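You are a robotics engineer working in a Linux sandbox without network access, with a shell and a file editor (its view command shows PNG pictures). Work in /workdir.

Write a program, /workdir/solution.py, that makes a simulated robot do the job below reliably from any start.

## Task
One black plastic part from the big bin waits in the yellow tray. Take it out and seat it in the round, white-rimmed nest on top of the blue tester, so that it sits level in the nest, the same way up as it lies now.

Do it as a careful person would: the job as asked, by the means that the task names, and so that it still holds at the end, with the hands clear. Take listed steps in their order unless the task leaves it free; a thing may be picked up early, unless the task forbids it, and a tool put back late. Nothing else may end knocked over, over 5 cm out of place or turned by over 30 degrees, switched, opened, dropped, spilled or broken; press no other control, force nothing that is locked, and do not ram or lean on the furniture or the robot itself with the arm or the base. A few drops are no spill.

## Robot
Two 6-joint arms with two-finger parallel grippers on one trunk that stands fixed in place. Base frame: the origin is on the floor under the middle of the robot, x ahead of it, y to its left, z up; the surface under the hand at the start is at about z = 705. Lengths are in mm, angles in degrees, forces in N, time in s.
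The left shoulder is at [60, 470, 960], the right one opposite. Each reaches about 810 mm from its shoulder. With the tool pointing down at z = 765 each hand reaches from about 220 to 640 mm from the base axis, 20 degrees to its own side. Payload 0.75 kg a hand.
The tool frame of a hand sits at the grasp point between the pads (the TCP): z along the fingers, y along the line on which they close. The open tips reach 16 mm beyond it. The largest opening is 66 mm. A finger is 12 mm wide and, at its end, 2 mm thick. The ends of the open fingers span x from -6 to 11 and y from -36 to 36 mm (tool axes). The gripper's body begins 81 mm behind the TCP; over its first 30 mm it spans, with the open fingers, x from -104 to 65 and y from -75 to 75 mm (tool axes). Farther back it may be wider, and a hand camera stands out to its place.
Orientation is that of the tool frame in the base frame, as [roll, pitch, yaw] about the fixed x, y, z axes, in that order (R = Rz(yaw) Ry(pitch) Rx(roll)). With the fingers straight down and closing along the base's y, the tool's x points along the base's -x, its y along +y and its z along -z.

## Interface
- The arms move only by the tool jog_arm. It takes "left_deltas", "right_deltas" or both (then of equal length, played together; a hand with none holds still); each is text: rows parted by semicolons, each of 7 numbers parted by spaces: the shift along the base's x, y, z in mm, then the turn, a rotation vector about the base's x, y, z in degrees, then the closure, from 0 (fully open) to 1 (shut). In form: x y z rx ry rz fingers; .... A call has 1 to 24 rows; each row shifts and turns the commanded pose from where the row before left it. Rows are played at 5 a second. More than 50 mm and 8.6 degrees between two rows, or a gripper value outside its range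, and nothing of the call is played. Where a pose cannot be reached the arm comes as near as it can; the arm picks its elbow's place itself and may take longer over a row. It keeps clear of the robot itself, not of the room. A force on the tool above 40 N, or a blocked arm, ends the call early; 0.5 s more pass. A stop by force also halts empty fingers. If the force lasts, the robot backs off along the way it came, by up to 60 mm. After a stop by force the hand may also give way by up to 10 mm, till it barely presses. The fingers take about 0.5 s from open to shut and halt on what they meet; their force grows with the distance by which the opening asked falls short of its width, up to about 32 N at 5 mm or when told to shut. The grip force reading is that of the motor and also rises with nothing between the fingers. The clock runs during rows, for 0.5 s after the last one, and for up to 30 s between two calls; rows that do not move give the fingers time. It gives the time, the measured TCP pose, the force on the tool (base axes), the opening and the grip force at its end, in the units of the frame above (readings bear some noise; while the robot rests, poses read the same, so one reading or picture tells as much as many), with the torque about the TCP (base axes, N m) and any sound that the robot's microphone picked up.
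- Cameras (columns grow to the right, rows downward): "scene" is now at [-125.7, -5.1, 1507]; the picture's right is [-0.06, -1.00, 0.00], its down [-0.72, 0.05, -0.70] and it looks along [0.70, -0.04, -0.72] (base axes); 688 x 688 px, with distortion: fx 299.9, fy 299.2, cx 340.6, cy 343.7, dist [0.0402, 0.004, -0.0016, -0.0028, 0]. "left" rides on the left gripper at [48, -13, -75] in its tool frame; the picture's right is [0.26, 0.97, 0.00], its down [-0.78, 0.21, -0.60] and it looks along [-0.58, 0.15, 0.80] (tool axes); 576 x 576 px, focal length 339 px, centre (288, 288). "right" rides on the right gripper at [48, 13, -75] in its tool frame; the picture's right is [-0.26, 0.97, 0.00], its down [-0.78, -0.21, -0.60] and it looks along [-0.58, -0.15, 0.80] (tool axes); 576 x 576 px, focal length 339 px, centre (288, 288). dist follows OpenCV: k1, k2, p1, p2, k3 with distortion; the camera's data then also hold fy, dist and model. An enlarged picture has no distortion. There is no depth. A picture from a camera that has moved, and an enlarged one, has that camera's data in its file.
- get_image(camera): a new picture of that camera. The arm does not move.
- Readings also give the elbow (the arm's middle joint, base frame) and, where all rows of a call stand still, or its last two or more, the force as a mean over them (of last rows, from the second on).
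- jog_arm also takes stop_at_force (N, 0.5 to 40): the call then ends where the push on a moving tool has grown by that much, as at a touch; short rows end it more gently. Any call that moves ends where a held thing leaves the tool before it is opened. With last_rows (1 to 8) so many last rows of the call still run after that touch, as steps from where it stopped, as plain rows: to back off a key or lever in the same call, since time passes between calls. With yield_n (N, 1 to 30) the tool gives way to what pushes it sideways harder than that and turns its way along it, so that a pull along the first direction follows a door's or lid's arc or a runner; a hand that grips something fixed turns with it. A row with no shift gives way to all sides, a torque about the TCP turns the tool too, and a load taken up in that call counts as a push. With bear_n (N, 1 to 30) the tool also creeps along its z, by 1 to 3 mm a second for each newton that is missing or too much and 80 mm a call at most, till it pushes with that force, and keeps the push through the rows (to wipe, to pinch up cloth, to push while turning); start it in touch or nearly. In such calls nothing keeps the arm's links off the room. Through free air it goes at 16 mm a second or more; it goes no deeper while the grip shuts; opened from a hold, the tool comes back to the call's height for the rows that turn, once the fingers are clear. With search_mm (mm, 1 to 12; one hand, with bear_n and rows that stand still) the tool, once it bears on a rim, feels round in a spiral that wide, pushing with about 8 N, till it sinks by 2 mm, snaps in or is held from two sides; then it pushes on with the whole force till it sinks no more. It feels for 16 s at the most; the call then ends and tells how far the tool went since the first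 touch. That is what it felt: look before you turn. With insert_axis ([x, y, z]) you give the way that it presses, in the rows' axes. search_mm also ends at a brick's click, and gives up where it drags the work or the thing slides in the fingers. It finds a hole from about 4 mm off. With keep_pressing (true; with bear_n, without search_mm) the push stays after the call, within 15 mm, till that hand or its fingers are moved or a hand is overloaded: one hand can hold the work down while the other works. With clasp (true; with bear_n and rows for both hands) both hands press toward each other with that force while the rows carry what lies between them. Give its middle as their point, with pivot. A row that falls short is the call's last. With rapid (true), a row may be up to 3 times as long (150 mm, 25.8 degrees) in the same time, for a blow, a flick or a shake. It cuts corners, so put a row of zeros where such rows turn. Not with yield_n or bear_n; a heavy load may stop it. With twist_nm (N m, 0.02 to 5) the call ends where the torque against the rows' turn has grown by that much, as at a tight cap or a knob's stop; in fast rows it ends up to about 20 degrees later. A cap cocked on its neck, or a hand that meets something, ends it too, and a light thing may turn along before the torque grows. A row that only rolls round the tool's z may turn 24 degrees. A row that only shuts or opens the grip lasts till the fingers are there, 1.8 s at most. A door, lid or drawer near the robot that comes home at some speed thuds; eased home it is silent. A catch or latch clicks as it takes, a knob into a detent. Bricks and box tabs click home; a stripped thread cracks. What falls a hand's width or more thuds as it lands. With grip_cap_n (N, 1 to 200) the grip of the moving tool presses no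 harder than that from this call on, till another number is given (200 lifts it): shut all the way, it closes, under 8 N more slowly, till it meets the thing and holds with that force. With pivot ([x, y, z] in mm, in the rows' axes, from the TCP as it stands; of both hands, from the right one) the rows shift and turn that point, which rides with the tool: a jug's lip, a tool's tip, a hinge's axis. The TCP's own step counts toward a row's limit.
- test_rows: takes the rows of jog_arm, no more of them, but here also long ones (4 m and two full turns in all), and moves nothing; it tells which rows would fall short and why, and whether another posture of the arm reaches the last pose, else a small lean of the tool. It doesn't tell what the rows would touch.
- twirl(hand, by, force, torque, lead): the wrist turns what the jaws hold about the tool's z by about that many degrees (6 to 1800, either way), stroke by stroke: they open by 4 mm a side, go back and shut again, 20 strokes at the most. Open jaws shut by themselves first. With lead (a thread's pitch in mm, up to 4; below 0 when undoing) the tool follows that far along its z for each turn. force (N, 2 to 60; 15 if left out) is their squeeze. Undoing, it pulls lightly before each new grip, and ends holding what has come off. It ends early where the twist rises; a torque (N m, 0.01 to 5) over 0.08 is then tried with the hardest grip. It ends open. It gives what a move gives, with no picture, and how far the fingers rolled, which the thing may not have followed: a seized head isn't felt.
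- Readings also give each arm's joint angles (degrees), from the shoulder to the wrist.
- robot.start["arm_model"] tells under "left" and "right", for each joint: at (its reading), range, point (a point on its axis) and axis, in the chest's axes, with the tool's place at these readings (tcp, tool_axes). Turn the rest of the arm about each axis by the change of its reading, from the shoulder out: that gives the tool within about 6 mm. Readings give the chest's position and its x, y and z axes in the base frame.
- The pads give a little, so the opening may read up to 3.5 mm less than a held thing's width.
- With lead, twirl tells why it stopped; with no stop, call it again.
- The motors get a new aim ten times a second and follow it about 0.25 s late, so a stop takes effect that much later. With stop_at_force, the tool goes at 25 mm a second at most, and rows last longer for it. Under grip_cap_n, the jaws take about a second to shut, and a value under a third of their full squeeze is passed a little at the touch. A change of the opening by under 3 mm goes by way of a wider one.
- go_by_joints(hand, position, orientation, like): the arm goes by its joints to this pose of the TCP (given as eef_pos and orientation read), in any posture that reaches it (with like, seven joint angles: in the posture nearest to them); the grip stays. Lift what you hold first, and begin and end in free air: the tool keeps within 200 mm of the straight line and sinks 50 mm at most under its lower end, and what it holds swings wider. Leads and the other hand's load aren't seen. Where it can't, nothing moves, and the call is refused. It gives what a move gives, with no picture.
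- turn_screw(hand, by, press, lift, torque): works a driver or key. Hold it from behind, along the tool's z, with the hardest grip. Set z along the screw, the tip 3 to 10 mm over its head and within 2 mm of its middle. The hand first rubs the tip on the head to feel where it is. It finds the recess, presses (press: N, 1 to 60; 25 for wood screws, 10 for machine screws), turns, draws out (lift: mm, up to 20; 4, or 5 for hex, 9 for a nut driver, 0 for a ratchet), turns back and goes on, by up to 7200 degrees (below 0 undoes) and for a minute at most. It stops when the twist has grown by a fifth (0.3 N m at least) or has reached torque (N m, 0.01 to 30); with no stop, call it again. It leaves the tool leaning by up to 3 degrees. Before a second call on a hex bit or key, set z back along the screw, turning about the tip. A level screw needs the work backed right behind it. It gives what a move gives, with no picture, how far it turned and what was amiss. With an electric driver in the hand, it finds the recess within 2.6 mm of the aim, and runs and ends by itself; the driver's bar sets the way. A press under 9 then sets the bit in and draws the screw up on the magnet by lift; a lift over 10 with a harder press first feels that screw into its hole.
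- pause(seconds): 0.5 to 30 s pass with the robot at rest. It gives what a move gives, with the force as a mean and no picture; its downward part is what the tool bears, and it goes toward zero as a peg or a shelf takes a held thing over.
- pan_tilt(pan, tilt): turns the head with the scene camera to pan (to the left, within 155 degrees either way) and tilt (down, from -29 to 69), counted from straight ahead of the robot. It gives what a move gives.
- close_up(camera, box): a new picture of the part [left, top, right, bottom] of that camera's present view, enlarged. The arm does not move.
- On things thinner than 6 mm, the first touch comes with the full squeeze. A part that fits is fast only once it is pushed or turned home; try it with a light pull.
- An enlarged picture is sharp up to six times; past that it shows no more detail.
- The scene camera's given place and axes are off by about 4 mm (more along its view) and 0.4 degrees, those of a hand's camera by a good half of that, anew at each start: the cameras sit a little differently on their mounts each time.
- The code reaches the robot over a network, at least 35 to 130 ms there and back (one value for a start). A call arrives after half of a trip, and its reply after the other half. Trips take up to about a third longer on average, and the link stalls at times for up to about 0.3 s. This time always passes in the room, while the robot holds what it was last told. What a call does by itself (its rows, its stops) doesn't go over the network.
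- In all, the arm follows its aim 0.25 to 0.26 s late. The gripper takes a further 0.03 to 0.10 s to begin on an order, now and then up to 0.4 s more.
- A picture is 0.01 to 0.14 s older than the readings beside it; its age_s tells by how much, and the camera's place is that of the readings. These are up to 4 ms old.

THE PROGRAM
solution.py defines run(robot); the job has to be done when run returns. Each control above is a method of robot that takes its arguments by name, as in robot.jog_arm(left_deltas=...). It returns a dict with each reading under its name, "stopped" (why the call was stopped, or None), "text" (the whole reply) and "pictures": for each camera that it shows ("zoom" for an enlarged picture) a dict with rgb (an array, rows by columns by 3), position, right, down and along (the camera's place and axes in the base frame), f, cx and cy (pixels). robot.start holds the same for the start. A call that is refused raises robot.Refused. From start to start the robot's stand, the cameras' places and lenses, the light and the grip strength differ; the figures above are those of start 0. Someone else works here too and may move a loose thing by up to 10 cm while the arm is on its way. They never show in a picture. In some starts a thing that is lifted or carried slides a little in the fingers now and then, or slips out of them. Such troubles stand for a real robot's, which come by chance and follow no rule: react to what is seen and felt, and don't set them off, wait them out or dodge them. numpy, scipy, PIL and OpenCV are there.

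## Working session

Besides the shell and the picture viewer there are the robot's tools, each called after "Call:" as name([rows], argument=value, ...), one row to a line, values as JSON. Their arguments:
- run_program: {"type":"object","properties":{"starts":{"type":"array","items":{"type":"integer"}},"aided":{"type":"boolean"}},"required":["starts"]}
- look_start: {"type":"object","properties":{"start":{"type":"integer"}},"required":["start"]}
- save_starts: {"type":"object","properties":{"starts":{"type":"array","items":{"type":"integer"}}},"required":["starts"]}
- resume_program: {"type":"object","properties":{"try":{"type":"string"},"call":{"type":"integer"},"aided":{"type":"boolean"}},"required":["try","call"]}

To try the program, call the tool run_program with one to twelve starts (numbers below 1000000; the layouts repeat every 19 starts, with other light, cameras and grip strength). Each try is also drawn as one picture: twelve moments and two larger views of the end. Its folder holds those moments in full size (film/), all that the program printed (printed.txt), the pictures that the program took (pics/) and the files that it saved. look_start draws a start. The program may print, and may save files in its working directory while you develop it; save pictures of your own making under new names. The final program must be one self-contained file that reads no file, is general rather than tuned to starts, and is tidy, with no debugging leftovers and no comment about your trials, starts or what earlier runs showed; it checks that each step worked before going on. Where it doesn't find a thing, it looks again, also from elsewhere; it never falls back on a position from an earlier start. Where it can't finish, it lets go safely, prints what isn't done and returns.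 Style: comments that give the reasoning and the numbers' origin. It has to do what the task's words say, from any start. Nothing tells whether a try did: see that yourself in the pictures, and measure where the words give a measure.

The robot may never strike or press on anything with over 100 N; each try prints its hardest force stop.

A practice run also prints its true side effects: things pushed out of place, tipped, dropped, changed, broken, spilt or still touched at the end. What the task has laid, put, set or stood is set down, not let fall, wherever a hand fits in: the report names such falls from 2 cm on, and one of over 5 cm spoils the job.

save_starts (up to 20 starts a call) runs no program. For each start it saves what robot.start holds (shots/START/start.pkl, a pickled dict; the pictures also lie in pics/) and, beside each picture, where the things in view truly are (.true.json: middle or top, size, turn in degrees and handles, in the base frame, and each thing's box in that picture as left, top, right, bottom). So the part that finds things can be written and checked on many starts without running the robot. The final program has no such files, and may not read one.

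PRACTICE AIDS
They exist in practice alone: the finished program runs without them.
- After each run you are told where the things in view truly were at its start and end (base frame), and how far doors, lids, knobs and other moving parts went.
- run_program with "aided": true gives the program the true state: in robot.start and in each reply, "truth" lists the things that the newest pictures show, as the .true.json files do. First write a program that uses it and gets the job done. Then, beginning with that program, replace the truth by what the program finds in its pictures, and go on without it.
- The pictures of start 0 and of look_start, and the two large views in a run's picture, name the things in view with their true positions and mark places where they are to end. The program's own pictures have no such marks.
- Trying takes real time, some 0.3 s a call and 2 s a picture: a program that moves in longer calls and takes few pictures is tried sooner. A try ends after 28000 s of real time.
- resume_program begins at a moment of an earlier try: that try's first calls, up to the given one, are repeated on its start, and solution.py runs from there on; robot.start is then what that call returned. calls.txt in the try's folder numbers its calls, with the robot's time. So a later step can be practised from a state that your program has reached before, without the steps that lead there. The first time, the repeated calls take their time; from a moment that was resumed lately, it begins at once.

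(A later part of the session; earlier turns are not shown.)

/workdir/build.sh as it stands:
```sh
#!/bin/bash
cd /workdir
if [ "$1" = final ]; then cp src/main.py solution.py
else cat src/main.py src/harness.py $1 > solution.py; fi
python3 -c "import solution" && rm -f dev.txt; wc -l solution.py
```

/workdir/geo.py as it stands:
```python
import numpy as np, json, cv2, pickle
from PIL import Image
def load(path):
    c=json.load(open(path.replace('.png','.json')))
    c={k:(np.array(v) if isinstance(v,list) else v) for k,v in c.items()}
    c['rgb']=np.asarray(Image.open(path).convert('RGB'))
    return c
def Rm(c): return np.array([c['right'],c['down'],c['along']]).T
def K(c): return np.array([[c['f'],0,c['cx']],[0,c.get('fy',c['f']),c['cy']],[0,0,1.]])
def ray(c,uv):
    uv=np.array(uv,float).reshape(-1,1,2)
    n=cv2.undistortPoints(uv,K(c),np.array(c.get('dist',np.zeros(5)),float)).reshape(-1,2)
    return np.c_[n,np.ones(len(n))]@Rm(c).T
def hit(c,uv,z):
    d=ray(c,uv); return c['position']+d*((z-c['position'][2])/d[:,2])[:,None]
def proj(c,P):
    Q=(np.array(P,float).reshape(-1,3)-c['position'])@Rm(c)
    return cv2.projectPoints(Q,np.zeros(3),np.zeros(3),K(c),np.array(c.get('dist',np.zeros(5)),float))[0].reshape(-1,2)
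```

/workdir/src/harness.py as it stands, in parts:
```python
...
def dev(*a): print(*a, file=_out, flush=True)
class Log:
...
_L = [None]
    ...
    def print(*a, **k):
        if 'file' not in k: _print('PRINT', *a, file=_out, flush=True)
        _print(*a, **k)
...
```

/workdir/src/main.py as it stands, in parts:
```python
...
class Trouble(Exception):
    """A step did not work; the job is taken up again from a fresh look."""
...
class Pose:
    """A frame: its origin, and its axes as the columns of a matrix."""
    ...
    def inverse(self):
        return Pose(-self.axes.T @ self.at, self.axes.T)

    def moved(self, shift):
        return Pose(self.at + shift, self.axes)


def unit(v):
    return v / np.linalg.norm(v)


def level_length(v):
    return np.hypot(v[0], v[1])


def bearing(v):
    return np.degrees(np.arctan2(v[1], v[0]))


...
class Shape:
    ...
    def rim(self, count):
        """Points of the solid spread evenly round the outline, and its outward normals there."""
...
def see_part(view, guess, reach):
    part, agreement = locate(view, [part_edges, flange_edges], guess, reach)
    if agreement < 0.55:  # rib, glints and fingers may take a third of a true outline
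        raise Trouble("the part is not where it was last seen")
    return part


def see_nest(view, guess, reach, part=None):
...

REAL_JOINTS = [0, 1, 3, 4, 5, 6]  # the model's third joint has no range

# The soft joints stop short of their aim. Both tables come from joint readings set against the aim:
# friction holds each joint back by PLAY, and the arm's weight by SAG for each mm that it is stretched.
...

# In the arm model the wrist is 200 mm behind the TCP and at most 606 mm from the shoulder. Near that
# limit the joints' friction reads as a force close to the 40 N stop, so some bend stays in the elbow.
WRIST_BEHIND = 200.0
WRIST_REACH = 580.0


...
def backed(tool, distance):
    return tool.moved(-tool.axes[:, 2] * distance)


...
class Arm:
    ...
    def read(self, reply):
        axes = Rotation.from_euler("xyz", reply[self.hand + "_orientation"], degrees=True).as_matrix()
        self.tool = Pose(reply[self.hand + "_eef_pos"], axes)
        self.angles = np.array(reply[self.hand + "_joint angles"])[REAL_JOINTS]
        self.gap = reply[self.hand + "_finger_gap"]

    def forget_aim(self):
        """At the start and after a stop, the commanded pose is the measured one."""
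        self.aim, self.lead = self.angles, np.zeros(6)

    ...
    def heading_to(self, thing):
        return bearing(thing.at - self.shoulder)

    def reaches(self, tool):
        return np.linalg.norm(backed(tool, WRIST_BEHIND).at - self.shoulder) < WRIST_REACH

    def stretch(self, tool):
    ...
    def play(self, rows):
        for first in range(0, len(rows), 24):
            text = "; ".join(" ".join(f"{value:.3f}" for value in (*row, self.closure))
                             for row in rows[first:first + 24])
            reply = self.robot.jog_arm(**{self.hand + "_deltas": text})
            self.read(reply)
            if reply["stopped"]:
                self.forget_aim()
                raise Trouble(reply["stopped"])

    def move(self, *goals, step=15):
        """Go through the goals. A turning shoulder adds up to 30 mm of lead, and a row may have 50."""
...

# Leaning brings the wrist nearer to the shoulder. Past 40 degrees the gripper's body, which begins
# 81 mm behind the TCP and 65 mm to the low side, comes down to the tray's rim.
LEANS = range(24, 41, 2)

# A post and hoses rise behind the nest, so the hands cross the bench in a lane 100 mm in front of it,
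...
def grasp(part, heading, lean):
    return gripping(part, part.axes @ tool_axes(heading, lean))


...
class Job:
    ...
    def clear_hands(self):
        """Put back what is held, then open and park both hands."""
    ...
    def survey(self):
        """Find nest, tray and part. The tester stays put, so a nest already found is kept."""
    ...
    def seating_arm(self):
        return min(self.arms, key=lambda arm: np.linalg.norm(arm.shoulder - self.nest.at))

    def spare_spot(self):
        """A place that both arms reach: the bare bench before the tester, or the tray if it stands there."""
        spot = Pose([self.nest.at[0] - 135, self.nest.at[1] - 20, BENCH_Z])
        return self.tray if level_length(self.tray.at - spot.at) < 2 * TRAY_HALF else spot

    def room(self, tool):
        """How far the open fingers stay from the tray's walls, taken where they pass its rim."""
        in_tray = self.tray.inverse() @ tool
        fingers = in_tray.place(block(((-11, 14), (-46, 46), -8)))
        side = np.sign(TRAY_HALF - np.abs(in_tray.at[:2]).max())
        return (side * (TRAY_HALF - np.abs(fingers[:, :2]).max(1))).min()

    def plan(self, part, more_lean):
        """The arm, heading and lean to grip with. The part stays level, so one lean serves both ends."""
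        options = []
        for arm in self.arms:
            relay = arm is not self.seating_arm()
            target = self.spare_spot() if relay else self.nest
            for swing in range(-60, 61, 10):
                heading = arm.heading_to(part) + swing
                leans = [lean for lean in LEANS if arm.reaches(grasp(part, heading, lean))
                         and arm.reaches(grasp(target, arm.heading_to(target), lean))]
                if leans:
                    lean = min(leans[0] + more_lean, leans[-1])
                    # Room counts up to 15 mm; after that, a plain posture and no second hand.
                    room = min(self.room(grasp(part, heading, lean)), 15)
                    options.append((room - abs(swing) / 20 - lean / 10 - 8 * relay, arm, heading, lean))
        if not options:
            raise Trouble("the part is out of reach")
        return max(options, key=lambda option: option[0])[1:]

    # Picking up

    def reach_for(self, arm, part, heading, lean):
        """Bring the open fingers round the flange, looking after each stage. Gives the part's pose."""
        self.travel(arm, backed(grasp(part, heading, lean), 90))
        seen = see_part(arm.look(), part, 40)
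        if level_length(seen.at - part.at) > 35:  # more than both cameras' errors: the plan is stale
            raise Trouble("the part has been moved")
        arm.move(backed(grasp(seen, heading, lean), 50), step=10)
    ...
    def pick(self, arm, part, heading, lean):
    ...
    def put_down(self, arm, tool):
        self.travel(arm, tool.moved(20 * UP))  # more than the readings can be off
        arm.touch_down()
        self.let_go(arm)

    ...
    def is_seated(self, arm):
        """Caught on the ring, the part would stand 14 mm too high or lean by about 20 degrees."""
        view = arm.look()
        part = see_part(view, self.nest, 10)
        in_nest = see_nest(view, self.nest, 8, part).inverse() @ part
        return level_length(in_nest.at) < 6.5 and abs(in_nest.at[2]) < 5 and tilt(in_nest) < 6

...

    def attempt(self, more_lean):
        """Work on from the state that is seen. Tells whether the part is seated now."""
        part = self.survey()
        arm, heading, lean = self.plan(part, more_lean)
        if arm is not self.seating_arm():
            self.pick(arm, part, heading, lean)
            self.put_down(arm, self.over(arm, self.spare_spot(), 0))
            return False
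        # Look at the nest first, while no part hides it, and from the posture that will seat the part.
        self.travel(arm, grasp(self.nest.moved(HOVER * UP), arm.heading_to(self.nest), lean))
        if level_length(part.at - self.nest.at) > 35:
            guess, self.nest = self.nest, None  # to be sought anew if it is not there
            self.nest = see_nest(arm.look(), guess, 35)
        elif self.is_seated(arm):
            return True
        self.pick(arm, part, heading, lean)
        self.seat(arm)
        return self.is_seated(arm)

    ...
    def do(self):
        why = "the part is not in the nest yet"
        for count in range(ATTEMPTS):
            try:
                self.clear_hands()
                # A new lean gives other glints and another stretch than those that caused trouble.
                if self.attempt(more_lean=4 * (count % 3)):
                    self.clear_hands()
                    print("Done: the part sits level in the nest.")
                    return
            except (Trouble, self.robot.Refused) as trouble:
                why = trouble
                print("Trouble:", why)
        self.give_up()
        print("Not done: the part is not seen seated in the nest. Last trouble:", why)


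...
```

Call:
run_program(starts=[2,23,30], aided=true)

```text
start 2: the program ran to its end; ended at 62 s after 42 calls; force stops 0; side effects: none; picture: runs/016_start2/film.png
truly, at the start (base frame, mm): black plastic part middle [340.0, -90.0, 729.0], turned -90.0 degrees; tester nest top [485.0, 105.0, 748.0], turned -90.0 degrees; yellow test button middle [485.0, 185.0, 752.0], slid to -0.0 (shut 0.0, open 4.0); tester air valve middle [488.0, 270.0, 758.0], turned to 0.0 degrees (shut 0.0, open 90.0); yellow tray middle [340.0, -90.0, 722.0], turned -90.0 degrees; green tray middle [540.0, 435.0, 722.0], turned -90.0 degrees; parts scale tare button middle [452.0, -425.0, 724.0], slid to -0.0 (shut 0.0, open 2.0); parts scale middle [538.0, -370.0, 714.0], turned -90.0 degrees
truly, at the end (base frame, mm): black plastic part middle [483.0, 106.0, 768.0], turned -68.0 degrees; tester nest top [485.0, 105.0, 748.0], turned -90.0 degrees; parts scale tare button middle [452.0, -425.0, 724.0], slid to -0.0 (shut 0.0, open 2.0); tester air valve middle [488.0, 270.0, 758.0], turned to 0.0 degrees (shut 0.0, open 90.0); yellow test button middle [485.0, 185.0, 752.0], slid to -0.0 (shut 0.0, open 4.0); parts scale middle [538.0, -370.0, 714.0], turned -90.0 degrees; black plastic part middle [502.0, -548.0, 729.0], turned -70.0 degrees; green tray middle [540.0, 435.0, 722.0], turned -90.0 degrees; yellow tray middle [340.0, -90.0, 722.0], turned -90.0 degrees; black plastic part middle [576.0, -550.0, 729.0], turned 30.0 degrees; black plastic part middle [500.0, -640.0, 729.0], turned -20.0 degrees; blue tray middle [540.0, -595.0, 722.0], turned -90.0 degrees
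truly, parts that move: yellow test button slides from 0 (shut) to 4 (open) mm: -0 at the start, -0 to -0 on the way, -0 at the end; tester air valve turns from 0 (shut) to 90 (open) degrees: 0 at the start, 0 to 0 on the way, 0 at the end; parts scale tare button slides from 0 (shut) to 2 (open) mm: -0 at the start, -0 to -0 on the way, -0 at the end
Done: the part sits level in the nest.

start 23: the program ran to its end; ended at 65 s after 44 calls; force stops 0; side effects: none; picture: runs/016_start23/film.png
truly, at the start (base frame, mm): black plastic part middle [340.0, -140.0, 729.0], turned -90.0 degrees; tester nest top [485.0, 55.0, 748.0], turned -90.0 degrees; yellow test button middle [485.0, 135.0, 752.0], slid to -0.0 (shut 0.0, open 4.0); tester air valve middle [488.0, 220.0, 758.0], turned to 0.0 degrees (shut 0.0, open 90.0); parts scale tare button middle [452.0, -475.0, 724.0], slid to -0.0 (shut 0.0, open 2.0); parts scale middle [538.0, -420.0, 714.0], turned -90.0 degrees; yellow tray middle [340.0, -140.0, 722.0], turned -90.0 degrees; black plastic part middle [502.0, -598.0, 729.0], turned -70.0 degrees; green tray middle [540.0, 385.0, 722.0], turned -90.0 degrees
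truly, at the end (base frame, mm): black plastic part middle [486.0, 55.0, 768.0], turned -68.0 degrees; tester nest top [485.0, 55.0, 748.0], turned -90.0 degrees; tester air valve middle [488.0, 220.0, 758.0], turned to 0.0 degrees (shut 0.0, open 90.0); yellow tray middle [340.0, -140.0, 722.0], turned -90.0 degrees; parts scale middle [538.0, -420.0, 714.0], turned -90.0 degrees; green tray middle [540.0, 385.0, 722.0], turned -90.0 degrees; yellow test button middle [485.0, 135.0, 752.0], slid to -0.0 (shut 0.0, open 4.0); black plastic part middle [502.0, -598.0, 729.0], turned -70.0 degrees
truly, parts that move: yellow test button slides from 0 (shut) to 4 (open) mm: -0 at the start, -0 to -0 on the way, -0 at the end; tester air valve turns from 0 (shut) to 90 (open) degrees: 0 at the start, 0 to 0 on the way, 0 at the end; parts scale tare button slides from 0 (shut) to 2 (open) mm: -0 at the start, -0 to -0 on the way, -0 at the end
Done: the part sits level in the nest.

start 30: the program ran to its end; ended at 61 s after 39 calls; force stops 0; side effects: none; picture: runs/016_start30/film.png
truly, at the start (base frame, mm): black plastic part middle [390.0, -90.0, 729.0], turned -90.0 degrees; tester nest top [535.0, 105.0, 748.0], turned -90.0 degrees; yellow tray middle [390.0, -90.0, 722.0], turned -90.0 degrees; yellow test button middle [535.0, 185.0, 752.0], slid to -0.0 (shut 0.0, open 4.0); tester air valve middle [538.0, 270.0, 758.0], turned to 0.0 degrees (shut 0.0, open 90.0); parts scale tare button middle [502.0, -425.0, 724.0], slid to -0.0 (shut 0.0, open 2.0); parts scale middle [588.0, -370.0, 714.0], turned -90.0 degrees; green tray middle [590.0, 435.0, 722.0], turned -90.0 degrees
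truly, at the end (base frame, mm): black plastic part middle [532.0, 105.0, 768.0], turned -69.0 degrees; tester nest top [535.0, 105.0, 748.0], turned -90.0 degrees; parts scale tare button middle [502.0, -425.0, 724.0], slid to -0.0 (shut 0.0, open 2.0); tester air valve middle [538.0, 270.0, 758.0], turned to 0.0 degrees (shut 0.0, open 90.0); yellow test button middle [535.0, 185.0, 752.0], slid to -0.0 (shut 0.0, open 4.0); yellow tray middle [390.0, -90.0, 722.0], turned -90.0 degrees; parts scale middle [588.0, -370.0, 714.0], turned -90.0 degrees; green tray middle [590.0, 435.0, 722.0], turned -90.0 degrees
truly, parts that move: yellow test button slides from 0 (shut) to 4 (open) mm: -0 at the start, -0 to -0 on the way, -0 at the end; tester air valve turns from 0 (shut) to 90 (open) degrees: 0 at the start, 0 to 0 on the way, 0 at the end; parts scale tare button slides from 0 (shut) to 2 (open) mm: -0 at the start, -0 to -0 on the way, -0 at the end
Done: the part sits level in the nest.
```

```bash
cd /workdir; python3 stats.py '016*'; grep -h -E "FIND|PLAN|CAL" runs/016*/dev.txt
```

```text
016_start2 n 42 cal ['1.00'] find ['0.87', '1.00', '1.00'] lean ['24'] minP 0.81 minN 0.70 held0 [-1.9 -0.1 -1.5] slide [0.6 0.3 0.6] gap 56.8 56.8 rel 7.0 end [-1.0, 1.5, 1.3, 0.5] T [768.0, 0.0]  
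016_start23 n 44 cal ['0.99'] find ['0.83', '1.00', '1.00'] lean ['36'] minP 0.71 minN 0.74 held0 [0.3 0.  0.2] slide [0.3 0.1 0.6] gap 58.1 58.1 rel 4.1 end [1.0, -0.4, 1.3, 0.5] T [768.0, 0.0]  
016_start30 n 39 cal ['1.00'] find ['0.91', '1.00', '0.44'] lean ['24'] minP 0.84 minN 0.75 held0 [-0.7  0.   0.8] slide [0.3 0.4 0.8] gap 57.4 57.4 rel 5.2 end [-2.1, -0.2, 0.8, 1.3] T [768.0, 0.0]  
  FIND 4 nest_edges [487.7 103.8 746.8] up [-0.1  0.2 57.3] moved [ 1.7 -6.2 -1.2] agree 0.87
  FIND 5 part_edges [343.6 -92.6 709.1] up [ 0.1  0.1 57.3] moved [-0.4  5.4  4.1] agree 1.00
  FIND 5 part_edges [342.3 -92.3 711.1] up [ 0.2  0.  57.3] moved [ 25.1  -0.5 -36.9] agree 1.00
PLAN [343.6 -92.6 709.1] tray [348. -92. 705.] left heading -63 swing 0 lean 24 room 29
  CAL left 0.93 [ 48.8 -17.1 -78.8]
  CAL left 1.00 [ 48.9 -17.1 -79. ]
  FIND 4 nest_edges [497.1  41.8 748.7] up [-0.5  0.1 57.3] moved [ 3.1 -6.2  0.7] agree 0.83
  FIND 5 part_edges [ 350.9 -152.9  709.8] up [-0.   0.1 57.3] moved [-1.1  5.1  4.8] agree 1.00
  FIND 5 part_edges [ 349.5 -152.5  711.8] up [ 0.1  0.  57.3] moved [ 24.6  -2.2 -36.2] agree 1.00
PLAN [ 350.9 -152.9  709.8] tray [ 356. -152.  705.] left heading -65 swing 0 lean 36 room 28
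  CAL left 0.92 [ 49.1 -14.2 -76.1]
  CAL left 0.99 [ 49.1 -14.1 -76.2]
  FIND 4 nest_edges [530.1 101.6 734.1] up [ 0.3  0.2 57.3] moved [ 10.1  -4.4 -13.9] agree 0.91
  FIND 5 part_edges [385.9 -94.8 696.8] up [ 0.3  0.1 57.3] moved [15.9 -0.8 -8.2] agree 1.00
  FIND 5 part_edges [350.5 -90.5 746.4] up [-0.1 -0.  57.3] moved [ 8.7 -0.5 -1.6] agree 0.44
PLAN [385.9 -94.8 696.8] tray [380. -92. 705.] left heading -60 swing 0 lean 24 room 29
  CAL left 0.93 [ 48.3 -13.2 -77.3]
  CAL left 0.97 [ 48.4 -13.2 -77.2]
  CAL left 1.00 [ 48.4 -13.2 -77.2]
```

```bash
cd /workdir; cat > src/exp2.py <<'E'

def _carry(job, arm, spot):
    part = job.survey()
    def best(p):
        o = [(min(job.room(grasp(p, arm.heading_to(p) + s, l)), 15) - abs(s) / 20 - l / 10, arm.heading_to(p) + s, l) for s in range(-60, 61, 10) for l in LEANS if arm.reaches(grasp(p, arm.heading_to(p) + s, l))]
        return max(o)[1:]
    heading, lean = best(spot)
    job.pick(arm, part, arm.heading_to(part), lean)
    off = (job.picked_at @ job.held).at - part.at
    job.put_down(arm, grasp(spot.moved(off * [1, 1, 0]), heading, lean))
    job.clear_hands()
_do = Job.do
def do(job):
    job.clear_hands(); part = job.survey(); home = Pose([*part.at[:2], 709]); L, R = job.arms
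    y = round(_L[0].T['part']['centre'][1]); x = round(_L[0].T['part']['centre'][0])
    spots = {(340, -140): [(38, -38), (0, -135), (-38, 0)], (390, -90): [(-38, -38), (38, 0), (0, -38)], (290, -40): [(-38, 38), (38, 38), (-38, -38)], (340, -90): [(0, 38), (38, -38), (40, -140)]}[x, y]
    for k, s in enumerate(spots):
        dev('SCENARIO setup', s)
        if k: _carry(job, L, job.spare_spot())
        _carry(job, R, home.moved([*s, 0]))
        dev('SCENARIO go', s, _L[0].T['part']['centre'], _L[0].T['yellow tray']['centre'])
        job.nest = job.tray = None
        _do(job)
        dev('SCENARIO end', _L[0].T['part']['centre'], _L[0].T['part']['tilt'], _L[0].T['yellow tray']['centre'], _L[0].T['yellow tray']['yaw'])
Job.do = do
E
./build.sh src/exp2.py
```

```text
987 solution.py
```

Call:
run_program(starts=[0,1,2,3], aided=true)

```text
start 0: the program crashed; ended at 15 s after 9 calls; force stops 0; side effects: none; picture: runs/017_start0/film.png
truly, at the start (base frame, mm): black plastic part middle [340.0, -140.0, 729.0], turned -90.0 degrees; tester nest top [485.0, 55.0, 748.0], turned -90.0 degrees; yellow test button middle [485.0, 135.0, 752.0], slid to -0.0 (shut 0.0, open 4.0); tester air valve middle [488.0, 220.0, 758.0], turned to 0.0 degrees (shut 0.0, open 90.0); yellow tray middle [340.0, -140.0, 722.0], turned -90.0 degrees; parts scale tare button middle [452.0, -475.0, 724.0], slid to -0.0 (shut 0.0, open 2.0); parts scale middle [538.0, -420.0, 714.0], turned -90.0 degrees; green tray middle [540.0, 385.0, 722.0], turned -90.0 degrees
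truly, at the end (base frame, mm): black plastic part middle [340.0, -140.0, 729.0], turned -90.0 degrees; tester nest top [485.0, 55.0, 748.0], turned -90.0 degrees; yellow tray middle [340.0, -140.0, 722.0], turned -90.0 degrees; tester air valve middle [488.0, 220.0, 758.0], turned to 0.0 degrees (shut 0.0, open 90.0); green tray middle [540.0, 385.0, 722.0], turned -90.0 degrees; yellow test button middle [485.0, 135.0, 752.0], slid to -0.0 (shut 0.0, open 4.0); parts scale middle [538.0, -420.0, 714.0], turned -90.0 degrees
truly, parts that move: yellow test button slides from 0 (shut) to 4 (open) mm: -0 at the start, -0 to -0 on the way, -0 at the end; tester air valve turns from 0 (shut) to 90 (open) degrees: 0 at the start, 0 to 0 on the way, 0 at the end; parts scale tare button slides from 0 (shut) to 2 (open) mm: -0 at the start, -0 to -0 on the way, -0 at the end
Traceback (most recent call last):
  File "solution.py", line 958, in run
    try: _run(robot)
         ~~~~^^^^^^^
  File "solution.py", line 889, in run
    Job(robot).do()
    ~~~~~~~~~~~~~^^
  File "solution.py", line 982, in do
    _carry(job, R, home.moved([*s, 0]))
    ~~~~~~^^^^^^^^^^^^^^^^^^^^^^^^^^^^^
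  File "solution.py", line 970, in _carry
    job.pick(arm, part, arm.heading_to(part), lean)
    ~~~~~~~~^^^^^^^^^^^^^^^^^^^^^^^^^^^^^^^^^^^^^^^
  File "solution.py", line 780, in pick
    part = self.reach_for(arm, part, heading, lean)
  File "solution.py", line 740, in reach_for
    self.travel(arm, backed(grasp(part, heading, lean), 90))
    ~~~~~~~~~~~^^^^^^^^^^^^^^^^^^^^^^^^^^^^^^^^^^^^^^^^^^^^^
  File "solution.py", line 623, in travel
    arm.move(Pose([*start[:2], max(start[2], TRAVEL_Z)], arm.tool.axes),
    ~~~~~~~~^^^^^^^^^^^^^^^^^^^^^^^^^^^^^^^^^^^^^^^^^^^^^^^^^^^^^^^^^^^^
  File "solution.py", line 925, in move
    try: _move(s, *goals, **k)
         ~~~~~^^^^^^^^^^^^^^^^
  File "solution.py", line 538, in move
    raise Trouble(f"the {self.hand} hand falls short of its goal")
<run_path>.Trouble: the right hand falls short of its goal

start 1: the program crashed; ended at 30 s after 22 calls; force stops 0; side effects: part is still touched; picture: runs/017_start1/film.png
truly, at the start (base frame, mm): black plastic part middle [290.0, -40.0, 729.0], turned -90.0 degrees; tester nest top [435.0, 155.0, 748.0], turned -90.0 degrees; tester air valve middle [438.0, 320.0, 758.0], turned to 0.0 degrees (shut 0.0, open 90.0); yellow test button middle [435.0, 235.0, 752.0], slid to -0.0 (shut 0.0, open 4.0); green tray middle [490.0, 485.0, 722.0], turned -90.0 degrees; yellow tray middle [290.0, -40.0, 722.0], turned -90.0 degrees; parts scale middle [488.0, -320.0, 714.0], turned -90.0 degrees; parts scale tare button middle [402.0, -375.0, 724.0], slid to -0.0 (shut 0.0, open 2.0); yellow patch lead middle [783.0, 253.0, 709.0]
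truly, at the end (base frame, mm): black plastic part middle [269.0, 1.0, 832.0], turned -85.0 degrees; tester nest top [435.0, 155.0, 748.0], turned -90.0 degrees; yellow tray middle [290.0, -40.0, 722.0], turned -90.0 degrees; tester air valve middle [438.0, 320.0, 758.0], turned to 0.0 degrees (shut 0.0, open 90.0); yellow test button middle [435.0, 235.0, 752.0], slid to -0.0 (shut 0.0, open 4.0); green tray middle [490.0, 485.0, 722.0], turned -90.0 degrees; parts scale middle [488.0, -320.0, 714.0], turned -90.0 degrees; parts scale tare button middle [402.0, -375.0, 724.0], slid to -0.0 (shut 0.0, open 2.0)
truly, parts that move: tester air valve turns from 0 (shut) to 90 (open) degrees: 0 at the start, 0 to 0 on the way, 0 at the end; yellow test button slides from 0 (shut) to 4 (open) mm: -0 at the start, -0 to -0 on the way, -0 at the end; parts scale tare button slides from 0 (shut) to 2 (open) mm: -0 at the start, -0 to -0 on the way, -0 at the end
Traceback (most recent call last):
  File "solution.py", line 958, in run
    try: _run(robot)
         ~~~~^^^^^^^
  File "solution.py", line 889, in run
    Job(robot).do()
    ~~~~~~~~~~~~~^^
  File "solution.py", line 982, in do
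    _carry(job, R, home.moved([*s, 0]))
    ~~~~~~^^^^^^^^^^^^^^^^^^^^^^^^^^^^^
  File "solution.py", line 970, in _carry
    job.pick(arm, part, arm.heading_to(part), lean)
    ~~~~~~~~^^^^^^^^^^^^^^^^^^^^^^^^^^^^^^^^^^^^^^^
  File "solution.py", line 788, in pick
    arm.move(arm.tool.moved((TRAVEL_Z - arm.tool.at[2]) * UP), step=12)
    ~~~~~~~~^^^^^^^^^^^^^^^^^^^^^^^^^^^^^^^^^^^^^^^^^^^^^^^^^^^^^^^^^^^
  File "solution.py", line 925, in move
    try: _move(s, *goals, **k)
         ~~~~~^^^^^^^^^^^^^^^^
  File "solution.py", line 538, in move
    raise Trouble(f"the {self.hand} hand falls short of its goal")
<run_path>.Trouble: the right hand falls short of its goal

start 2: the program crashed; ended at 33 s after 28 calls; force stops 0; side effects: part is still touched; picture: runs/017_start2/film.png
truly, at the start (base frame, mm): black plastic part middle [340.0, -90.0, 729.0], turned -90.0 degrees; tester nest top [485.0, 105.0, 748.0], turned -90.0 degrees; yellow test button middle [485.0, 185.0, 752.0], slid to -0.0 (shut 0.0, open 4.0); tester air valve middle [488.0, 270.0, 758.0], turned to 0.0 degrees (shut 0.0, open 90.0); yellow tray middle [340.0, -90.0, 722.0], turned -90.0 degrees; green tray middle [540.0, 435.0, 722.0], turned -90.0 degrees; parts scale tare button middle [452.0, -425.0, 724.0], slid to -0.0 (shut 0.0, open 2.0); parts scale middle [538.0, -370.0, 714.0], turned -90.0 degrees
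truly, at the end (base frame, mm): black plastic part middle [365.0, -100.0, 819.0], turned -94.0 degrees; tester nest top [485.0, 105.0, 748.0], turned -90.0 degrees; yellow tray middle [340.0, -90.0, 722.0], turned -90.0 degrees; tester air valve middle [488.0, 270.0, 758.0], turned to 0.0 degrees (shut 0.0, open 90.0); yellow test button middle [485.0, 185.0, 752.0], slid to -0.0 (shut 0.0, open 4.0); parts scale middle [538.0, -370.0, 714.0], turned -90.0 degrees; parts scale tare button middle [452.0, -425.0, 724.0], slid to -0.0 (shut 0.0, open 2.0); green tray middle [540.0, 435.0, 722.0], turned -90.0 degrees
truly, parts that move: yellow test button slides from 0 (shut) to 4 (open) mm: -0 at the start, -0 to -0 on the way, -0 at the end; tester air valve turns from 0 (shut) to 90 (open) degrees: 0 at the start, 0 to 0 on the way, 0 at the end; parts scale tare button slides from 0 (shut) to 2 (open) mm: -0 at the start, -0 to -0 on the way, -0 at the end
Traceback (most recent call last):
  File "solution.py", line 958, in run
    try: _run(robot)
         ~~~~^^^^^^^
  File "solution.py", line 889, in run
    Job(robot).do()
    ~~~~~~~~~~~~~^^
  File "solution.py", line 982, in do
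    _carry(job, R, home.moved([*s, 0]))
    ~~~~~~^^^^^^^^^^^^^^^^^^^^^^^^^^^^^
  File "solution.py", line 970, in _carry
    job.pick(arm, part, arm.heading_to(part), lean)
    ~~~~~~~~^^^^^^^^^^^^^^^^^^^^^^^^^^^^^^^^^^^^^^^
  File "solution.py", line 788, in pick
    arm.move(arm.tool.moved((TRAVEL_Z - arm.tool.at[2]) * UP), step=12)
    ~~~~~~~~^^^^^^^^^^^^^^^^^^^^^^^^^^^^^^^^^^^^^^^^^^^^^^^^^^^^^^^^^^^
  File "solution.py", line 925, in move
    try: _move(s, *goals, **k)
         ~~~~~^^^^^^^^^^^^^^^^
  File "solution.py", line 538, in move
    raise Trouble(f"the {self.hand} hand falls short of its goal")
<run_path>.Trouble: the right hand falls short of its goal

start 3: the program ran to its end; ended at 456 s after 314 calls; force stops 0; side effects: none; picture: runs/017_start3/film.png
truly, at the start (base frame, mm): black plastic part middle [390.0, -90.0, 729.0], turned -90.0 degrees; tester nest top [535.0, 105.0, 748.0], turned -90.0 degrees; yellow tray middle [390.0, -90.0, 722.0], turned -90.0 degrees; yellow test button middle [535.0, 185.0, 752.0], slid to -0.0 (shut 0.0, open 4.0); tester air valve middle [538.0, 270.0, 758.0], turned to 0.0 degrees (shut 0.0, open 90.0); green tray middle [590.0, 435.0, 722.0], turned -90.0 degrees; parts scale tare button middle [502.0, -425.0, 724.0], slid to -0.0 (shut 0.0, open 2.0)
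truly, at the end (base frame, mm): black plastic part middle [536.0, 102.0, 768.0], turned -154.0 degrees; tester nest top [535.0, 105.0, 748.0], turned -90.0 degrees; parts scale tare button middle [502.0, -425.0, 724.0], slid to -0.0 (shut 0.0, open 2.0); tester air valve middle [538.0, 270.0, 758.0], turned to 0.0 degrees (shut 0.0, open 90.0); yellow test button middle [535.0, 185.0, 752.0], slid to -0.0 (shut 0.0, open 4.0); yellow tray middle [380.0, -98.0, 722.0], turned -90.0 degrees; green tray middle [590.0, 435.0, 722.0], turned -90.0 degrees; parts scale middle [588.0, -370.0, 714.0], turned -90.0 degrees; black plastic part middle [552.0, -548.0, 729.0], turned -70.0 degrees
truly, parts that move: yellow test button slides from 0 (shut) to 4 (open) mm: -0 at the start, -0 to -0 on the way, -0 at the end; tester air valve turns from 0 (shut) to 90 (open) degrees: 0 at the start, 0 to 0 on the way, 0 at the end; parts scale tare button slides from 0 (shut) to 2 (open) mm: -0 at the start, -0 to -0 on the way, -0 at the end
Done: the part sits level in the nest.
Trouble: the left hand falls short of its goal
Trouble: the nest is not where it was last seen
Trouble: the nest is not where it was last seen
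Done: the part sits level in the nest.
Done: the part sits level in the nest.
```

```bash
cd /workdir; for d in runs/017*; do echo == $d; grep -E "SCEN|PLAN|PRINT|STOP|Error|Trouble" $d/dev.txt | cut -c1-130; done
```

```text
== runs/017_start0
SCENARIO setup (38, -38)
    raise Trouble(f"the {self.hand} hand falls short of its goal")
<run_path>.Trouble: the right hand falls short of its goal
== runs/017_start1
SCENARIO setup (-38, 38)
    raise Trouble(f"the {self.hand} hand falls short of its goal")
<run_path>.Trouble: the right hand falls short of its goal
== runs/017_start2
SCENARIO setup (0, 38)
    raise Trouble(f"the {self.hand} hand falls short of its goal")
<run_path>.Trouble: the right hand falls short of its goal
== runs/017_start3
SCENARIO setup (-38, -38)
SCENARIO go (-38, -38) [342.0, -130.0, 729.0] [380.0, -97.0, 722.0]
PLAN [ 336.1 -127.6  708.5] tray [376. -92. 705.] left heading -35 swing 30 lean 30 room 2
PRINT Done: the part sits level in the nest.
SCENARIO end [533.0, 105.0, 768.0] 0 [380.0, -97.0, 722.0] -89.0
SCENARIO setup (38, 0)
SCENARIO go (38, 0) [426.0, -92.0, 729.0] [380.0, -97.0, 722.0]
PLAN [421.5 -89.  706.8] tray [374. -94. 705.] left heading -17 swing 40 lean 40 room 13
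PRINT Trouble: the left hand falls short of its goal
PLAN [526.7 107.8 749.9] tray [376. -94. 705.] left heading -38 swing 0 lean 28 room 80
PRINT Trouble: the nest is not where it was last seen
PLAN [526.1 107.7 750.6] tray [376. -94. 705.] left heading -38 swing 0 lean 32 room 80
PRINT Trouble: the nest is not where it was last seen
PLAN [526.7 107.8 749.9] tray [376. -94. 705.] left heading -38 swing 0 lean 24 room 79
PRINT Done: the part sits level in the nest.
SCENARIO end [534.0, 104.0, 768.0] 0 [380.0, -97.0, 722.0] -89.0
SCENARIO setup (0, -38)
SCENARIO go (0, -38) [397.0, -138.0, 729.0] [380.0, -98.0, 722.0]
PLAN [ 390.6 -135.5  708.5] tray [376. -94. 705.] left heading -71 swing -10 lean 38 room 17
PRINT Done: the part sits level in the nest.
SCENARIO end [536.0, 102.0, 768.0] 0 [380.0, -98.0, 722.0] -90.0
```

```bash
cd /workdir; for s in 0 1 2; do echo == $s; grep -E "^move" runs/017_start$s/dev.txt | tail -4 | cut -c1-150; done; grep -B12 -A22 "left hand falls" runs/017_start3/dev.txt | grep -v -E "HELD|TRUTH" | cut -c1-150; python3 - <<'E'
import pickle
for n,name,kw,r in pickle.load(open('/workdir/runs/017_start2/log.pkl','rb'))[-2:]:
    print(n,name,str(kw)[:700],r['right_eef_pos'],r['right_joint angles'])
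s=pickle.load(open('/workdir/shots/0/start.pkl','rb'));print(s['arm_model']['right'])
E
```

```text
== 0
move 1 left [287.1 362.  975.8] err [-3.1  2.  -4.2  0.   2.6  0. ] gap 66.1 J [ 24.6 -16.1 123.5   1.1  75.2  -0.7]
move 2 right [ 288.5 -361.7  976.4] err [-1.5 -1.7 -3.6 -0.3  1.6  0.1] gap 66.1 J [ 25.  -16.5 123.7   0.4  74.5  -0.2]
move 9 right [ 302.9 -170.1  865.1] err [-4.6  0.4 60.4  0.1  0.5  0.2] gap 66.1 J [ 50.8   3.  138.1  23.2   1.1 -22.8]
== 1
move 15 right [284.8 -54.5 763.6] err [-0.8 -2.5 -1.3 -1.  -0.1 -0.1] gap 65.9 J [ 61.3  31.1 116.5  53.3   0.8 -52.6]
move 17 right [289.6 -45.1 749. ] err [-0.3 -1.8 -0.8 -1.3  0.3 -0.4] gap 65.9 J [ 61.3  34.5 113.4  57.1   0.8 -56. ]
move 19 right [292.7 -38.2 739.9] err [ 0.2 -0.5  0.  -1.3  0.4  0.2] gap 65.9 J [ 61.3  36.8 111.2  63.6   1.2 -63.1]
move 22 right [272.5   1.8 842.7] err [-20.5  39.6  22.2  12.8   2.8   6.3] gap 57.3 J [ 61.2  24.9 111.6  80.   12.  -79.2]
== 2
move 21 right [331.6 -97.9 760.4] err [-1.3 -1.5 -1.1 -0.4 -0.  -0.1] gap 66.0 J [ 54.4  30.4 117.3 -19.5   3.5  20.9]
move 23 right [336.4 -90.4 747.9] err [-1.4 -0.1  0.1  0.1  0.2  0.3] gap 66.0 J [ 54.1  33.4 115.1  -8.4   2.3   9.4]
move 25 right [341.9 -86.1 736.9] err [ 0.1 -0.2 -0.2  0.3  0.3  0.3] gap 66.0 J [ 53.8  35.9 113.2  -4.2   1.6   5. ]
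move 28 right [365.  -94.9 826.6] err [22.4 -9.6  6.1 -1.4 -5.4 -4.4] gap 57.6 J [ 53.7  23.1 113.3 -30.   14.   31. ]
move 177 left [543.8 112.7 782.3] err [ 0.6 -0.4  0.4 -0.1  0.1  0. ] gap 58.1 J [ 35.6  43.5  89.3  23.1   6.4 -22.2]
  fit 178 part_edges [540.6 113.4 754.3] up [ 1.   2.1 57.2] moved [-0.3  0.3  0.1] agree 0.66
  fit 178 nest_edges [540.9 113.9 749.4] up [ 0.5  2.1 57.3] moved [ 0.5  0.5 -0.2] agree 0.84
  INNEST 178 [-0.3 -0.7  4.8] tilt 0.4
grip 179 0 -> 66.0
move 180 left [521.5 131.4 813.7] err [ 0.4 -0.2 -2.4  0.1  0.3 -0.2] gap 66.0 J [ 35.3  35.5  97.7  26.5   6.5 -25.9]
  fit 181 part_edges [541.5 113.2 751.4] up [-0.4  2.2 57.3] moved [ 0.7 -0.7  2. ] agree 0.85
  fit 181 nest_edges [541.7 114.1 750.4] up [ 0.2  2.3 57.2] moved [0.8 0.1 0.9] agree 0.84
  INNEST 181 [-0.1 -0.9  1. ] tilt 0.6
move 183 left [307.4 393.9 985.8] err [17.2 33.9  5.8  9.3 -5.8  8.3] gap 66.0 J [ 25.5 -17.6 123.4 -11.4  74.1  11.9]
PRINT Trouble: the left hand falls short of its goal
move 184 left [289.  361.1 976.5] err [-1.2  1.1 -3.5  0.6  0.9  0.6] gap 66.0 J [ 25.6 -16.7 123.8  -0.1  74.    1.2]
  FIND 186 part_edges [563.6 114.  710.5] up [ 0.1  0.1 57.3] moved [-0.4 -4.   5.5] agree 0.48
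  FIND 186 part_edges [526.7 107.8 749.9] up [ 0.  -0.1 57.3] moved [ 0.6 -3.7  1.9] agree 0.95
PLAN [526.7 107.8 749.9] tray [376. -94. 705.] left heading -38 swing 0 lean 28 room 80
move 188 left [545.  106.9 831.3] err [ 1.2 -6.1  9.3 -1.3 -0.9 -0.6] gap 66.0 J [35.8 41.  77.6  5.6 31.3 -4.9]
  fit 189 part_edges [535.9 106.2 750.3] up [ 0.2  2.8 57.2] moved [-4.9 -7.8  0.9] agree 0.97
  fit 189 nest_edges [537.6 106.9 747.8] up [ 0.4  1.9 57.3] moved [-3.3 -7.  -1.7] agree 0.15
PRINT Trouble: the nest is not where it was last seen
move 191 left [290.  364.9 977.1] err [-0.2  4.9 -2.9  1.5  0.1  1. ] gap 66.0 J [ 25.6 -17.2 124.1  -1.3  73.8   1.8]
  FIND 193 part_edges [562.3 113.8 711.9] up [ 0.1  0.1 57.3] moved [ 0.3 -4.2  6.9] agree 0.49
  FIND 193 part_edges [526.1 107.7 750.6] up [-0.  -0.1 57.3] moved [ 1.9 -3.9  2.6] agree 0.95
PLAN [526.1 107.7 750.6] tray [376. -94. 705.] left heading -38 swing 0 lean 32 room 80
move 195 left [543.2 110.4 827.4] err [-0.6 -2.6  5.1 -0.7 -0.3 -0.7] gap 66.0 J [35.7 39.8 82.2  7.  24.8 -6.4]
  fit 196 part_edges [536.8 107.8 750.8] up [ 0.4  2.6 57.2] moved [-4.1 -6.2  1.4] agree 0.96
  fit 196 nest_edges [537.3 108.6 749.2] up [ 0.5  2.  57.3] moved [-3.6 -5.3 -0.2] agree 0.28
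PRINT Trouble: the nest is not where it was last seen
move 198 left [292.1 366.1 982. ] err [ 1.9  6.1  2.   1.6 -0.4  1.6] gap 66.0 J [ 25.4 -17.4 123.4  -1.6  74.5   2.4]
  FIND 200 part_edges [560.3 114.7 712.9] up [-0.2  0.1 57.3] moved [-3.7 -3.3  7.9] agree 0.50
  FIND 200 part_edges [526.7 107.8 749.9] up [ 0.  -0.1 57.3] moved [ 0.6 -3.7  1.9] agree 0.95
PLAN [526.7 107.8 749.9] tray [376. -94. 705.] left heading -38 swing 0 lean 24 room 79
move 202 left [541.9 111.9 821.6] err [-1.9 -1.1 -0.2 -0.4 -0.4 -0.8] gap 66.0 J [35.7 42.9 74.4  4.2 37.5 -4.1]
  fit 203 part_edges [535.5 105.6 750.7] up [ 0.6  2.6 57.2] moved [-5.4 -8.4  1.2] agree 0.97Traceback (most recent call last):
  File "<stdin>", line 3, in <module>
KeyError: 'right_eef_pos'
```

```bash
cd /workdir; python3 - <<'E'
s=open('src/main.py').read()
def rep(a,b):
    global s
    assert s.count(a)==1,(s.count(a),a)
    s=s.replace(a,b)
rep('''# In the arm model the wrist is 200 mm behind the TCP and at most 606 mm from the shoulder. Near that
# limit the joints' friction reads as a force close to the 40 N stop, so some bend stays in the elbow.
WRIST_BEHIND = 200.0
WRIST_REACH = 580.0
''','''# From the arm model: the wrist is 200 mm behind the TCP; upper arm and forearm are about equally long.
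WRIST_BEHIND = 200.0
ARM_LENGTH = 606.0
''')
rep('''    def reaches(self, tool):
        return np.linalg.norm(backed(tool, WRIST_BEHIND).at - self.shoulder) < WRIST_REACH
''','''    def ease(self, tool):
        """How many degrees of bend elbow and wrist have to spare at this pose; below zero it won't do.

        With under 30 in the elbow, the joints' friction reads as a force near the 40 N stop. With under
        10 in the wrist, the readings' error may straighten it, and then the forearm has to spin round.
        """
        wrist = backed(tool, WRIST_BEHIND).at - self.shoulder
        elbow = 2 * np.degrees(np.arccos(min(np.linalg.norm(wrist) / ARM_LENGTH, 1)))
        forearm_lean = 90 - elbow / 2 + bearing([level_length(wrist), wrist[2]])
        tool_lean = bearing([-tool.axes[2, 2], tool.axes[:2, 2] @ unit(wrist[:2])])
        return min(elbow - 30, forearm_lean - tool_lean - 10)
''')
rep('''            self.read(reply)
            if reply["stopped"]:
                self.forget_aim()
                raise Trouble(reply["stopped"])
''','''            self.read(reply)
            if reply["stopped"]:
                self.forget_aim()
                raise Trouble(reply["stopped"])
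        self.aim[ROLLS] = self.angles[ROLLS]  # the robot may share out the roll between them otherwise
''')
rep('''REAL_JOINTS = [0, 1, 3, 4, 5, 6]  # the model's third joint has no range
''','''REAL_JOINTS = [0, 1, 3, 4, 5, 6]  # the model's third joint has no range
ROLLS = [3, 5]  # of those, the forearm's and the hand's
''')
rep("self.aim, self.lead = self.angles, np.zeros(6)","self.aim, self.lead = self.angles.copy(), np.zeros(6)")
rep('''# Leaning brings the wrist nearer to the shoulder. Past 40 degrees the gripper's body, which begins
# 81 mm behind the TCP and 65 mm to the low side, comes down to the tray's rim.
LEANS = range(24, 41, 2)
''','''# Leaning brings the wrist nearer to the shoulder. The gripper's body begins 81 mm behind the TCP:
# under 18 degrees its long side nears the post behind the nest, past 40 its short side the tray's rim.
LEANS = range(18, 41, 2)
''')
a=s.index("    def plan(self");b=s.index("    # Picking up")
s=s[:a]+'''    def grips(self, arm, part, target, liked_swing):
        """Each heading and lean that the arm can grip with, after its merit.

        The part stays level, so one lean has to serve at the target too. Room counts most, up to
        15 mm; then an easy posture, a heading at the liked swing from straight out, and little lean.
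        """
        for lean in LEANS:
            at_target = arm.ease(grasp(target, arm.heading_to(target), lean))
            for swing in range(-90, 91, 10):
                heading = arm.heading_to(part) + swing
                tool = grasp(part, heading, lean)
                ease = min(arm.ease(tool), at_target, 10)
                if ease > 0:
                    yield min(self.room(tool), 15) + ease / 2 - abs(swing - liked_swing) / 20 - lean / 10, heading, lean

    def plan(self, part, liked_swing):
        """The arm, heading and lean to grip with. The other arm helps only where that is far better."""
        options = []
        for arm in self.arms:
            target, bonus = (self.nest, 10) if arm is self.seating_arm() else (self.spare_spot(), 0)
            options += [(merit + bonus, arm, *grip) for merit, *grip in self.grips(arm, part, target, liked_swing)]
        if not options:
            raise Trouble("the part is out of reach")
        return max(options, key=lambda option: option[0])[1:]

'''+s[b:]
rep("def attempt(self, more_lean):","def attempt(self, liked_swing):")
rep("self.plan(part, more_lean)","self.plan(part, liked_swing)")
rep('''                # A new lean gives other glints and another stretch than those that caused trouble.
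                if self.attempt(more_lean=4 * (count % 3)):''','''                # A new heading gives other glints and another posture than those that led to trouble.
                if self.attempt(liked_swing=(0, 20, -20)[count % 3]):''')
rep('''        part = see_part(view, self.nest, 10)
        in_nest = see_nest(view, self.nest, 8, part).inverse() @ part
''','''        part = see_part(view, self.nest, 20)
        in_nest = see_nest(view, self.nest, 20, part).inverse() @ part
''')
open('src/main.py','w').write(s)
e=open('src/exp2.py').read()
a=e.index("    def best(p)");b=e.index("    off =")
e=e[:a]+'''    o = []
    for l in LEANS:
        at = lambda p: max((min(job.room(grasp(p, arm.heading_to(p) + s, l)), 15) - abs(s) / 20 + min(arm.ease(grasp(p, arm.heading_to(p) + s, l)), 10) * 2, arm.heading_to(p) + s) for s in range(-90, 91, 10))
        a, b = at(part), at(spot); o.append((a[0] + b[0] - l / 10, a[1], b[1], l))
    _, h0, heading, lean = max(o)
    job.pick(arm, part, h0, lean)
'''+e[b:]
e=e.replace("(38, -38), (0, -135), (-38, 0)","(34, -34), (0, -135), (-36, 0)").replace("(-38, -38), (38, 0), (0, -38)","(-34, -34), (36, 0), (0, -135)").replace("(-38, 38), (38, 38), (-38, -38)","(-34, 34), (34, 34), (20, -135)").replace("(0, 38), (38, -38), (40, -140)","(0, 36), (34, -34), (-20, 130)")
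open('src/exp2.py','w').write(e)
E
./build.sh src/exp2.py
cat > t10.py <<'E'
from dev import *
class R: start=pickle.load(open('shots/0/start.pkl','rb'))
j=Job(R)
for nm,(px,py) in dict(A=(340,-140),B=(290,-40),C=(340,-90),D=(390,-90)).items():
    out=[]
    for e in ((0,0),(12,-13),(-12,13)):
        j.nest=Pose([px+145+e[0],py+195+e[1],748]);j.tray=Pose([px+e[0],py+e[1],705]);p=Pose([px+e[0],py+e[1],709])
        for ls in (0,20,-20):
            a,h,l=j.plan(p,ls);out.append('%s%+.0f/%d/%.0f'%(a.hand[0],h-a.heading_to(p),l,min(a.ease(grasp(p,h,l)),a.ease(grasp(j.nest,a.heading_to(j.nest),l)))))
    print(nm,out)
    j.nest=Pose([px+145,py+195,748])
    for mode in ('tray too','in tray'):
        out=[]
        for ang in range(0,360,45):
            d=np.array([np.cos(np.radians(ang)),np.sin(np.radians(ang))]);d=100*d if mode=='tray too' else 44*np.round(d)
            j.tray=Pose([px,py,705]).moved([*d,0] if mode=='tray too' else 0);p=Pose([px+d[0],py+d[1],709])
            a,h,l=j.plan(p,0);out.append('%s%+.0f/%d/r%.0f'%(a.hand[0],h-a.heading_to(p),l,j.room(grasp(p,h,l))))
        print('  ',mode,out)
    j.tray=Pose([px,py,705]);p=j.spare_spot();a,h,l=j.plan(p,0);print('   spot',a.hand,round(h-a.heading_to(p)),l,a.ease(grasp(p,h,l)))
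E
python3 t10.py
```

```text
1004 solution.py
A ['l+0/32/9', 'l+0/32/9', 'l+0/32/9', 'l+0/36/6', 'l+0/36/6', 'l+0/36/6', 'l+0/28/12', 'l+20/30/11', 'l-20/30/11']
   tray too ['r+0/18/r37', 'l+0/24/r35', 'l+0/18/r34', 'l+0/18/r33', 'l+0/22/r32', 'r-70/18/r32', 'r-60/18/r33', 'r-30/18/r33']
   in tray ['r-40/18/r20', 'l+10/32/r-5', 'l-20/22/r18', 'l+20/18/r-6', 'r-50/18/r20', 'l+10/38/r-10', 'r+50/18/r19', 'r+0/18/r-7']
   spot left 0 18 17.569204183502624
B ['l+0/18/18', 'l+20/18/18', 'l-20/18/18', 'l+0/18/20', 'l+20/18/20', 'l-20/18/20', 'l+0/18/16', 'l+20/18/16', 'l-20/18/16']
   tray too ['l+0/18/r35', 'l+0/18/r35', 'l+0/18/r34', 'l+0/18/r33', 'l+0/18/r32', 'l+0/18/r32', 'l+0/24/r32', 'l+0/24/r33']
   in tray ['l+50/18/r16', 'l+10/22/r-6', 'l-20/18/r19', 'l+20/18/r-7', 'l+60/18/r16', 'l+30/22/r-5', 'l-10/18/r15', 'l+20/22/r-5']
   spot left 40 18 9.153245472452767
C ['l+0/18/11', 'l+20/20/12', 'l-20/20/12', 'l+0/24/12', 'l+20/26/12', 'l-20/26/12', 'l+0/18/19', 'l+20/18/17', 'l-20/18/17']
   tray too ['l+0/32/r35', 'l+0/18/r35', 'l+0/18/r34', 'l+0/18/r33', 'l+0/18/r32', 'l+0/30/r32', 'r-50/18/r33', 'r+0/18/r37']
   in tray ['l+40/32/r12', 'l+10/28/r-4', 'l-20/18/r17', 'l+20/18/r-6', 'l+60/28/r18', 'l+30/30/r-5', 'l-10/30/r16', 'l+10/34/r-5']
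   spot left 0 18 11.442188027329443
D ['l+0/26/11', 'l+20/28/11', 'l-20/28/11', 'l+0/32/11', 'l+20/34/10', 'l-20/34/10', 'l+0/20/10', 'l+20/22/11', 'l-20/22/11']
   tray too ['r+0/26/r37', 'l+0/20/r36', 'l+0/18/r35', 'l+0/18/r34', 'l+0/18/r33', 'l+0/34/r33', 'r-50/26/r33', 'r+0/24/r36']
   in tray ['l+30/36/r9', 'l+10/22/r-6', 'l-30/18/r21', 'l+20/18/r-7', 'l+50/32/r13', 'l+20/34/r-5', 'l-10/36/r14', 'r-90/36/r-3']
   spot left 0 18 16.141341648161344
```

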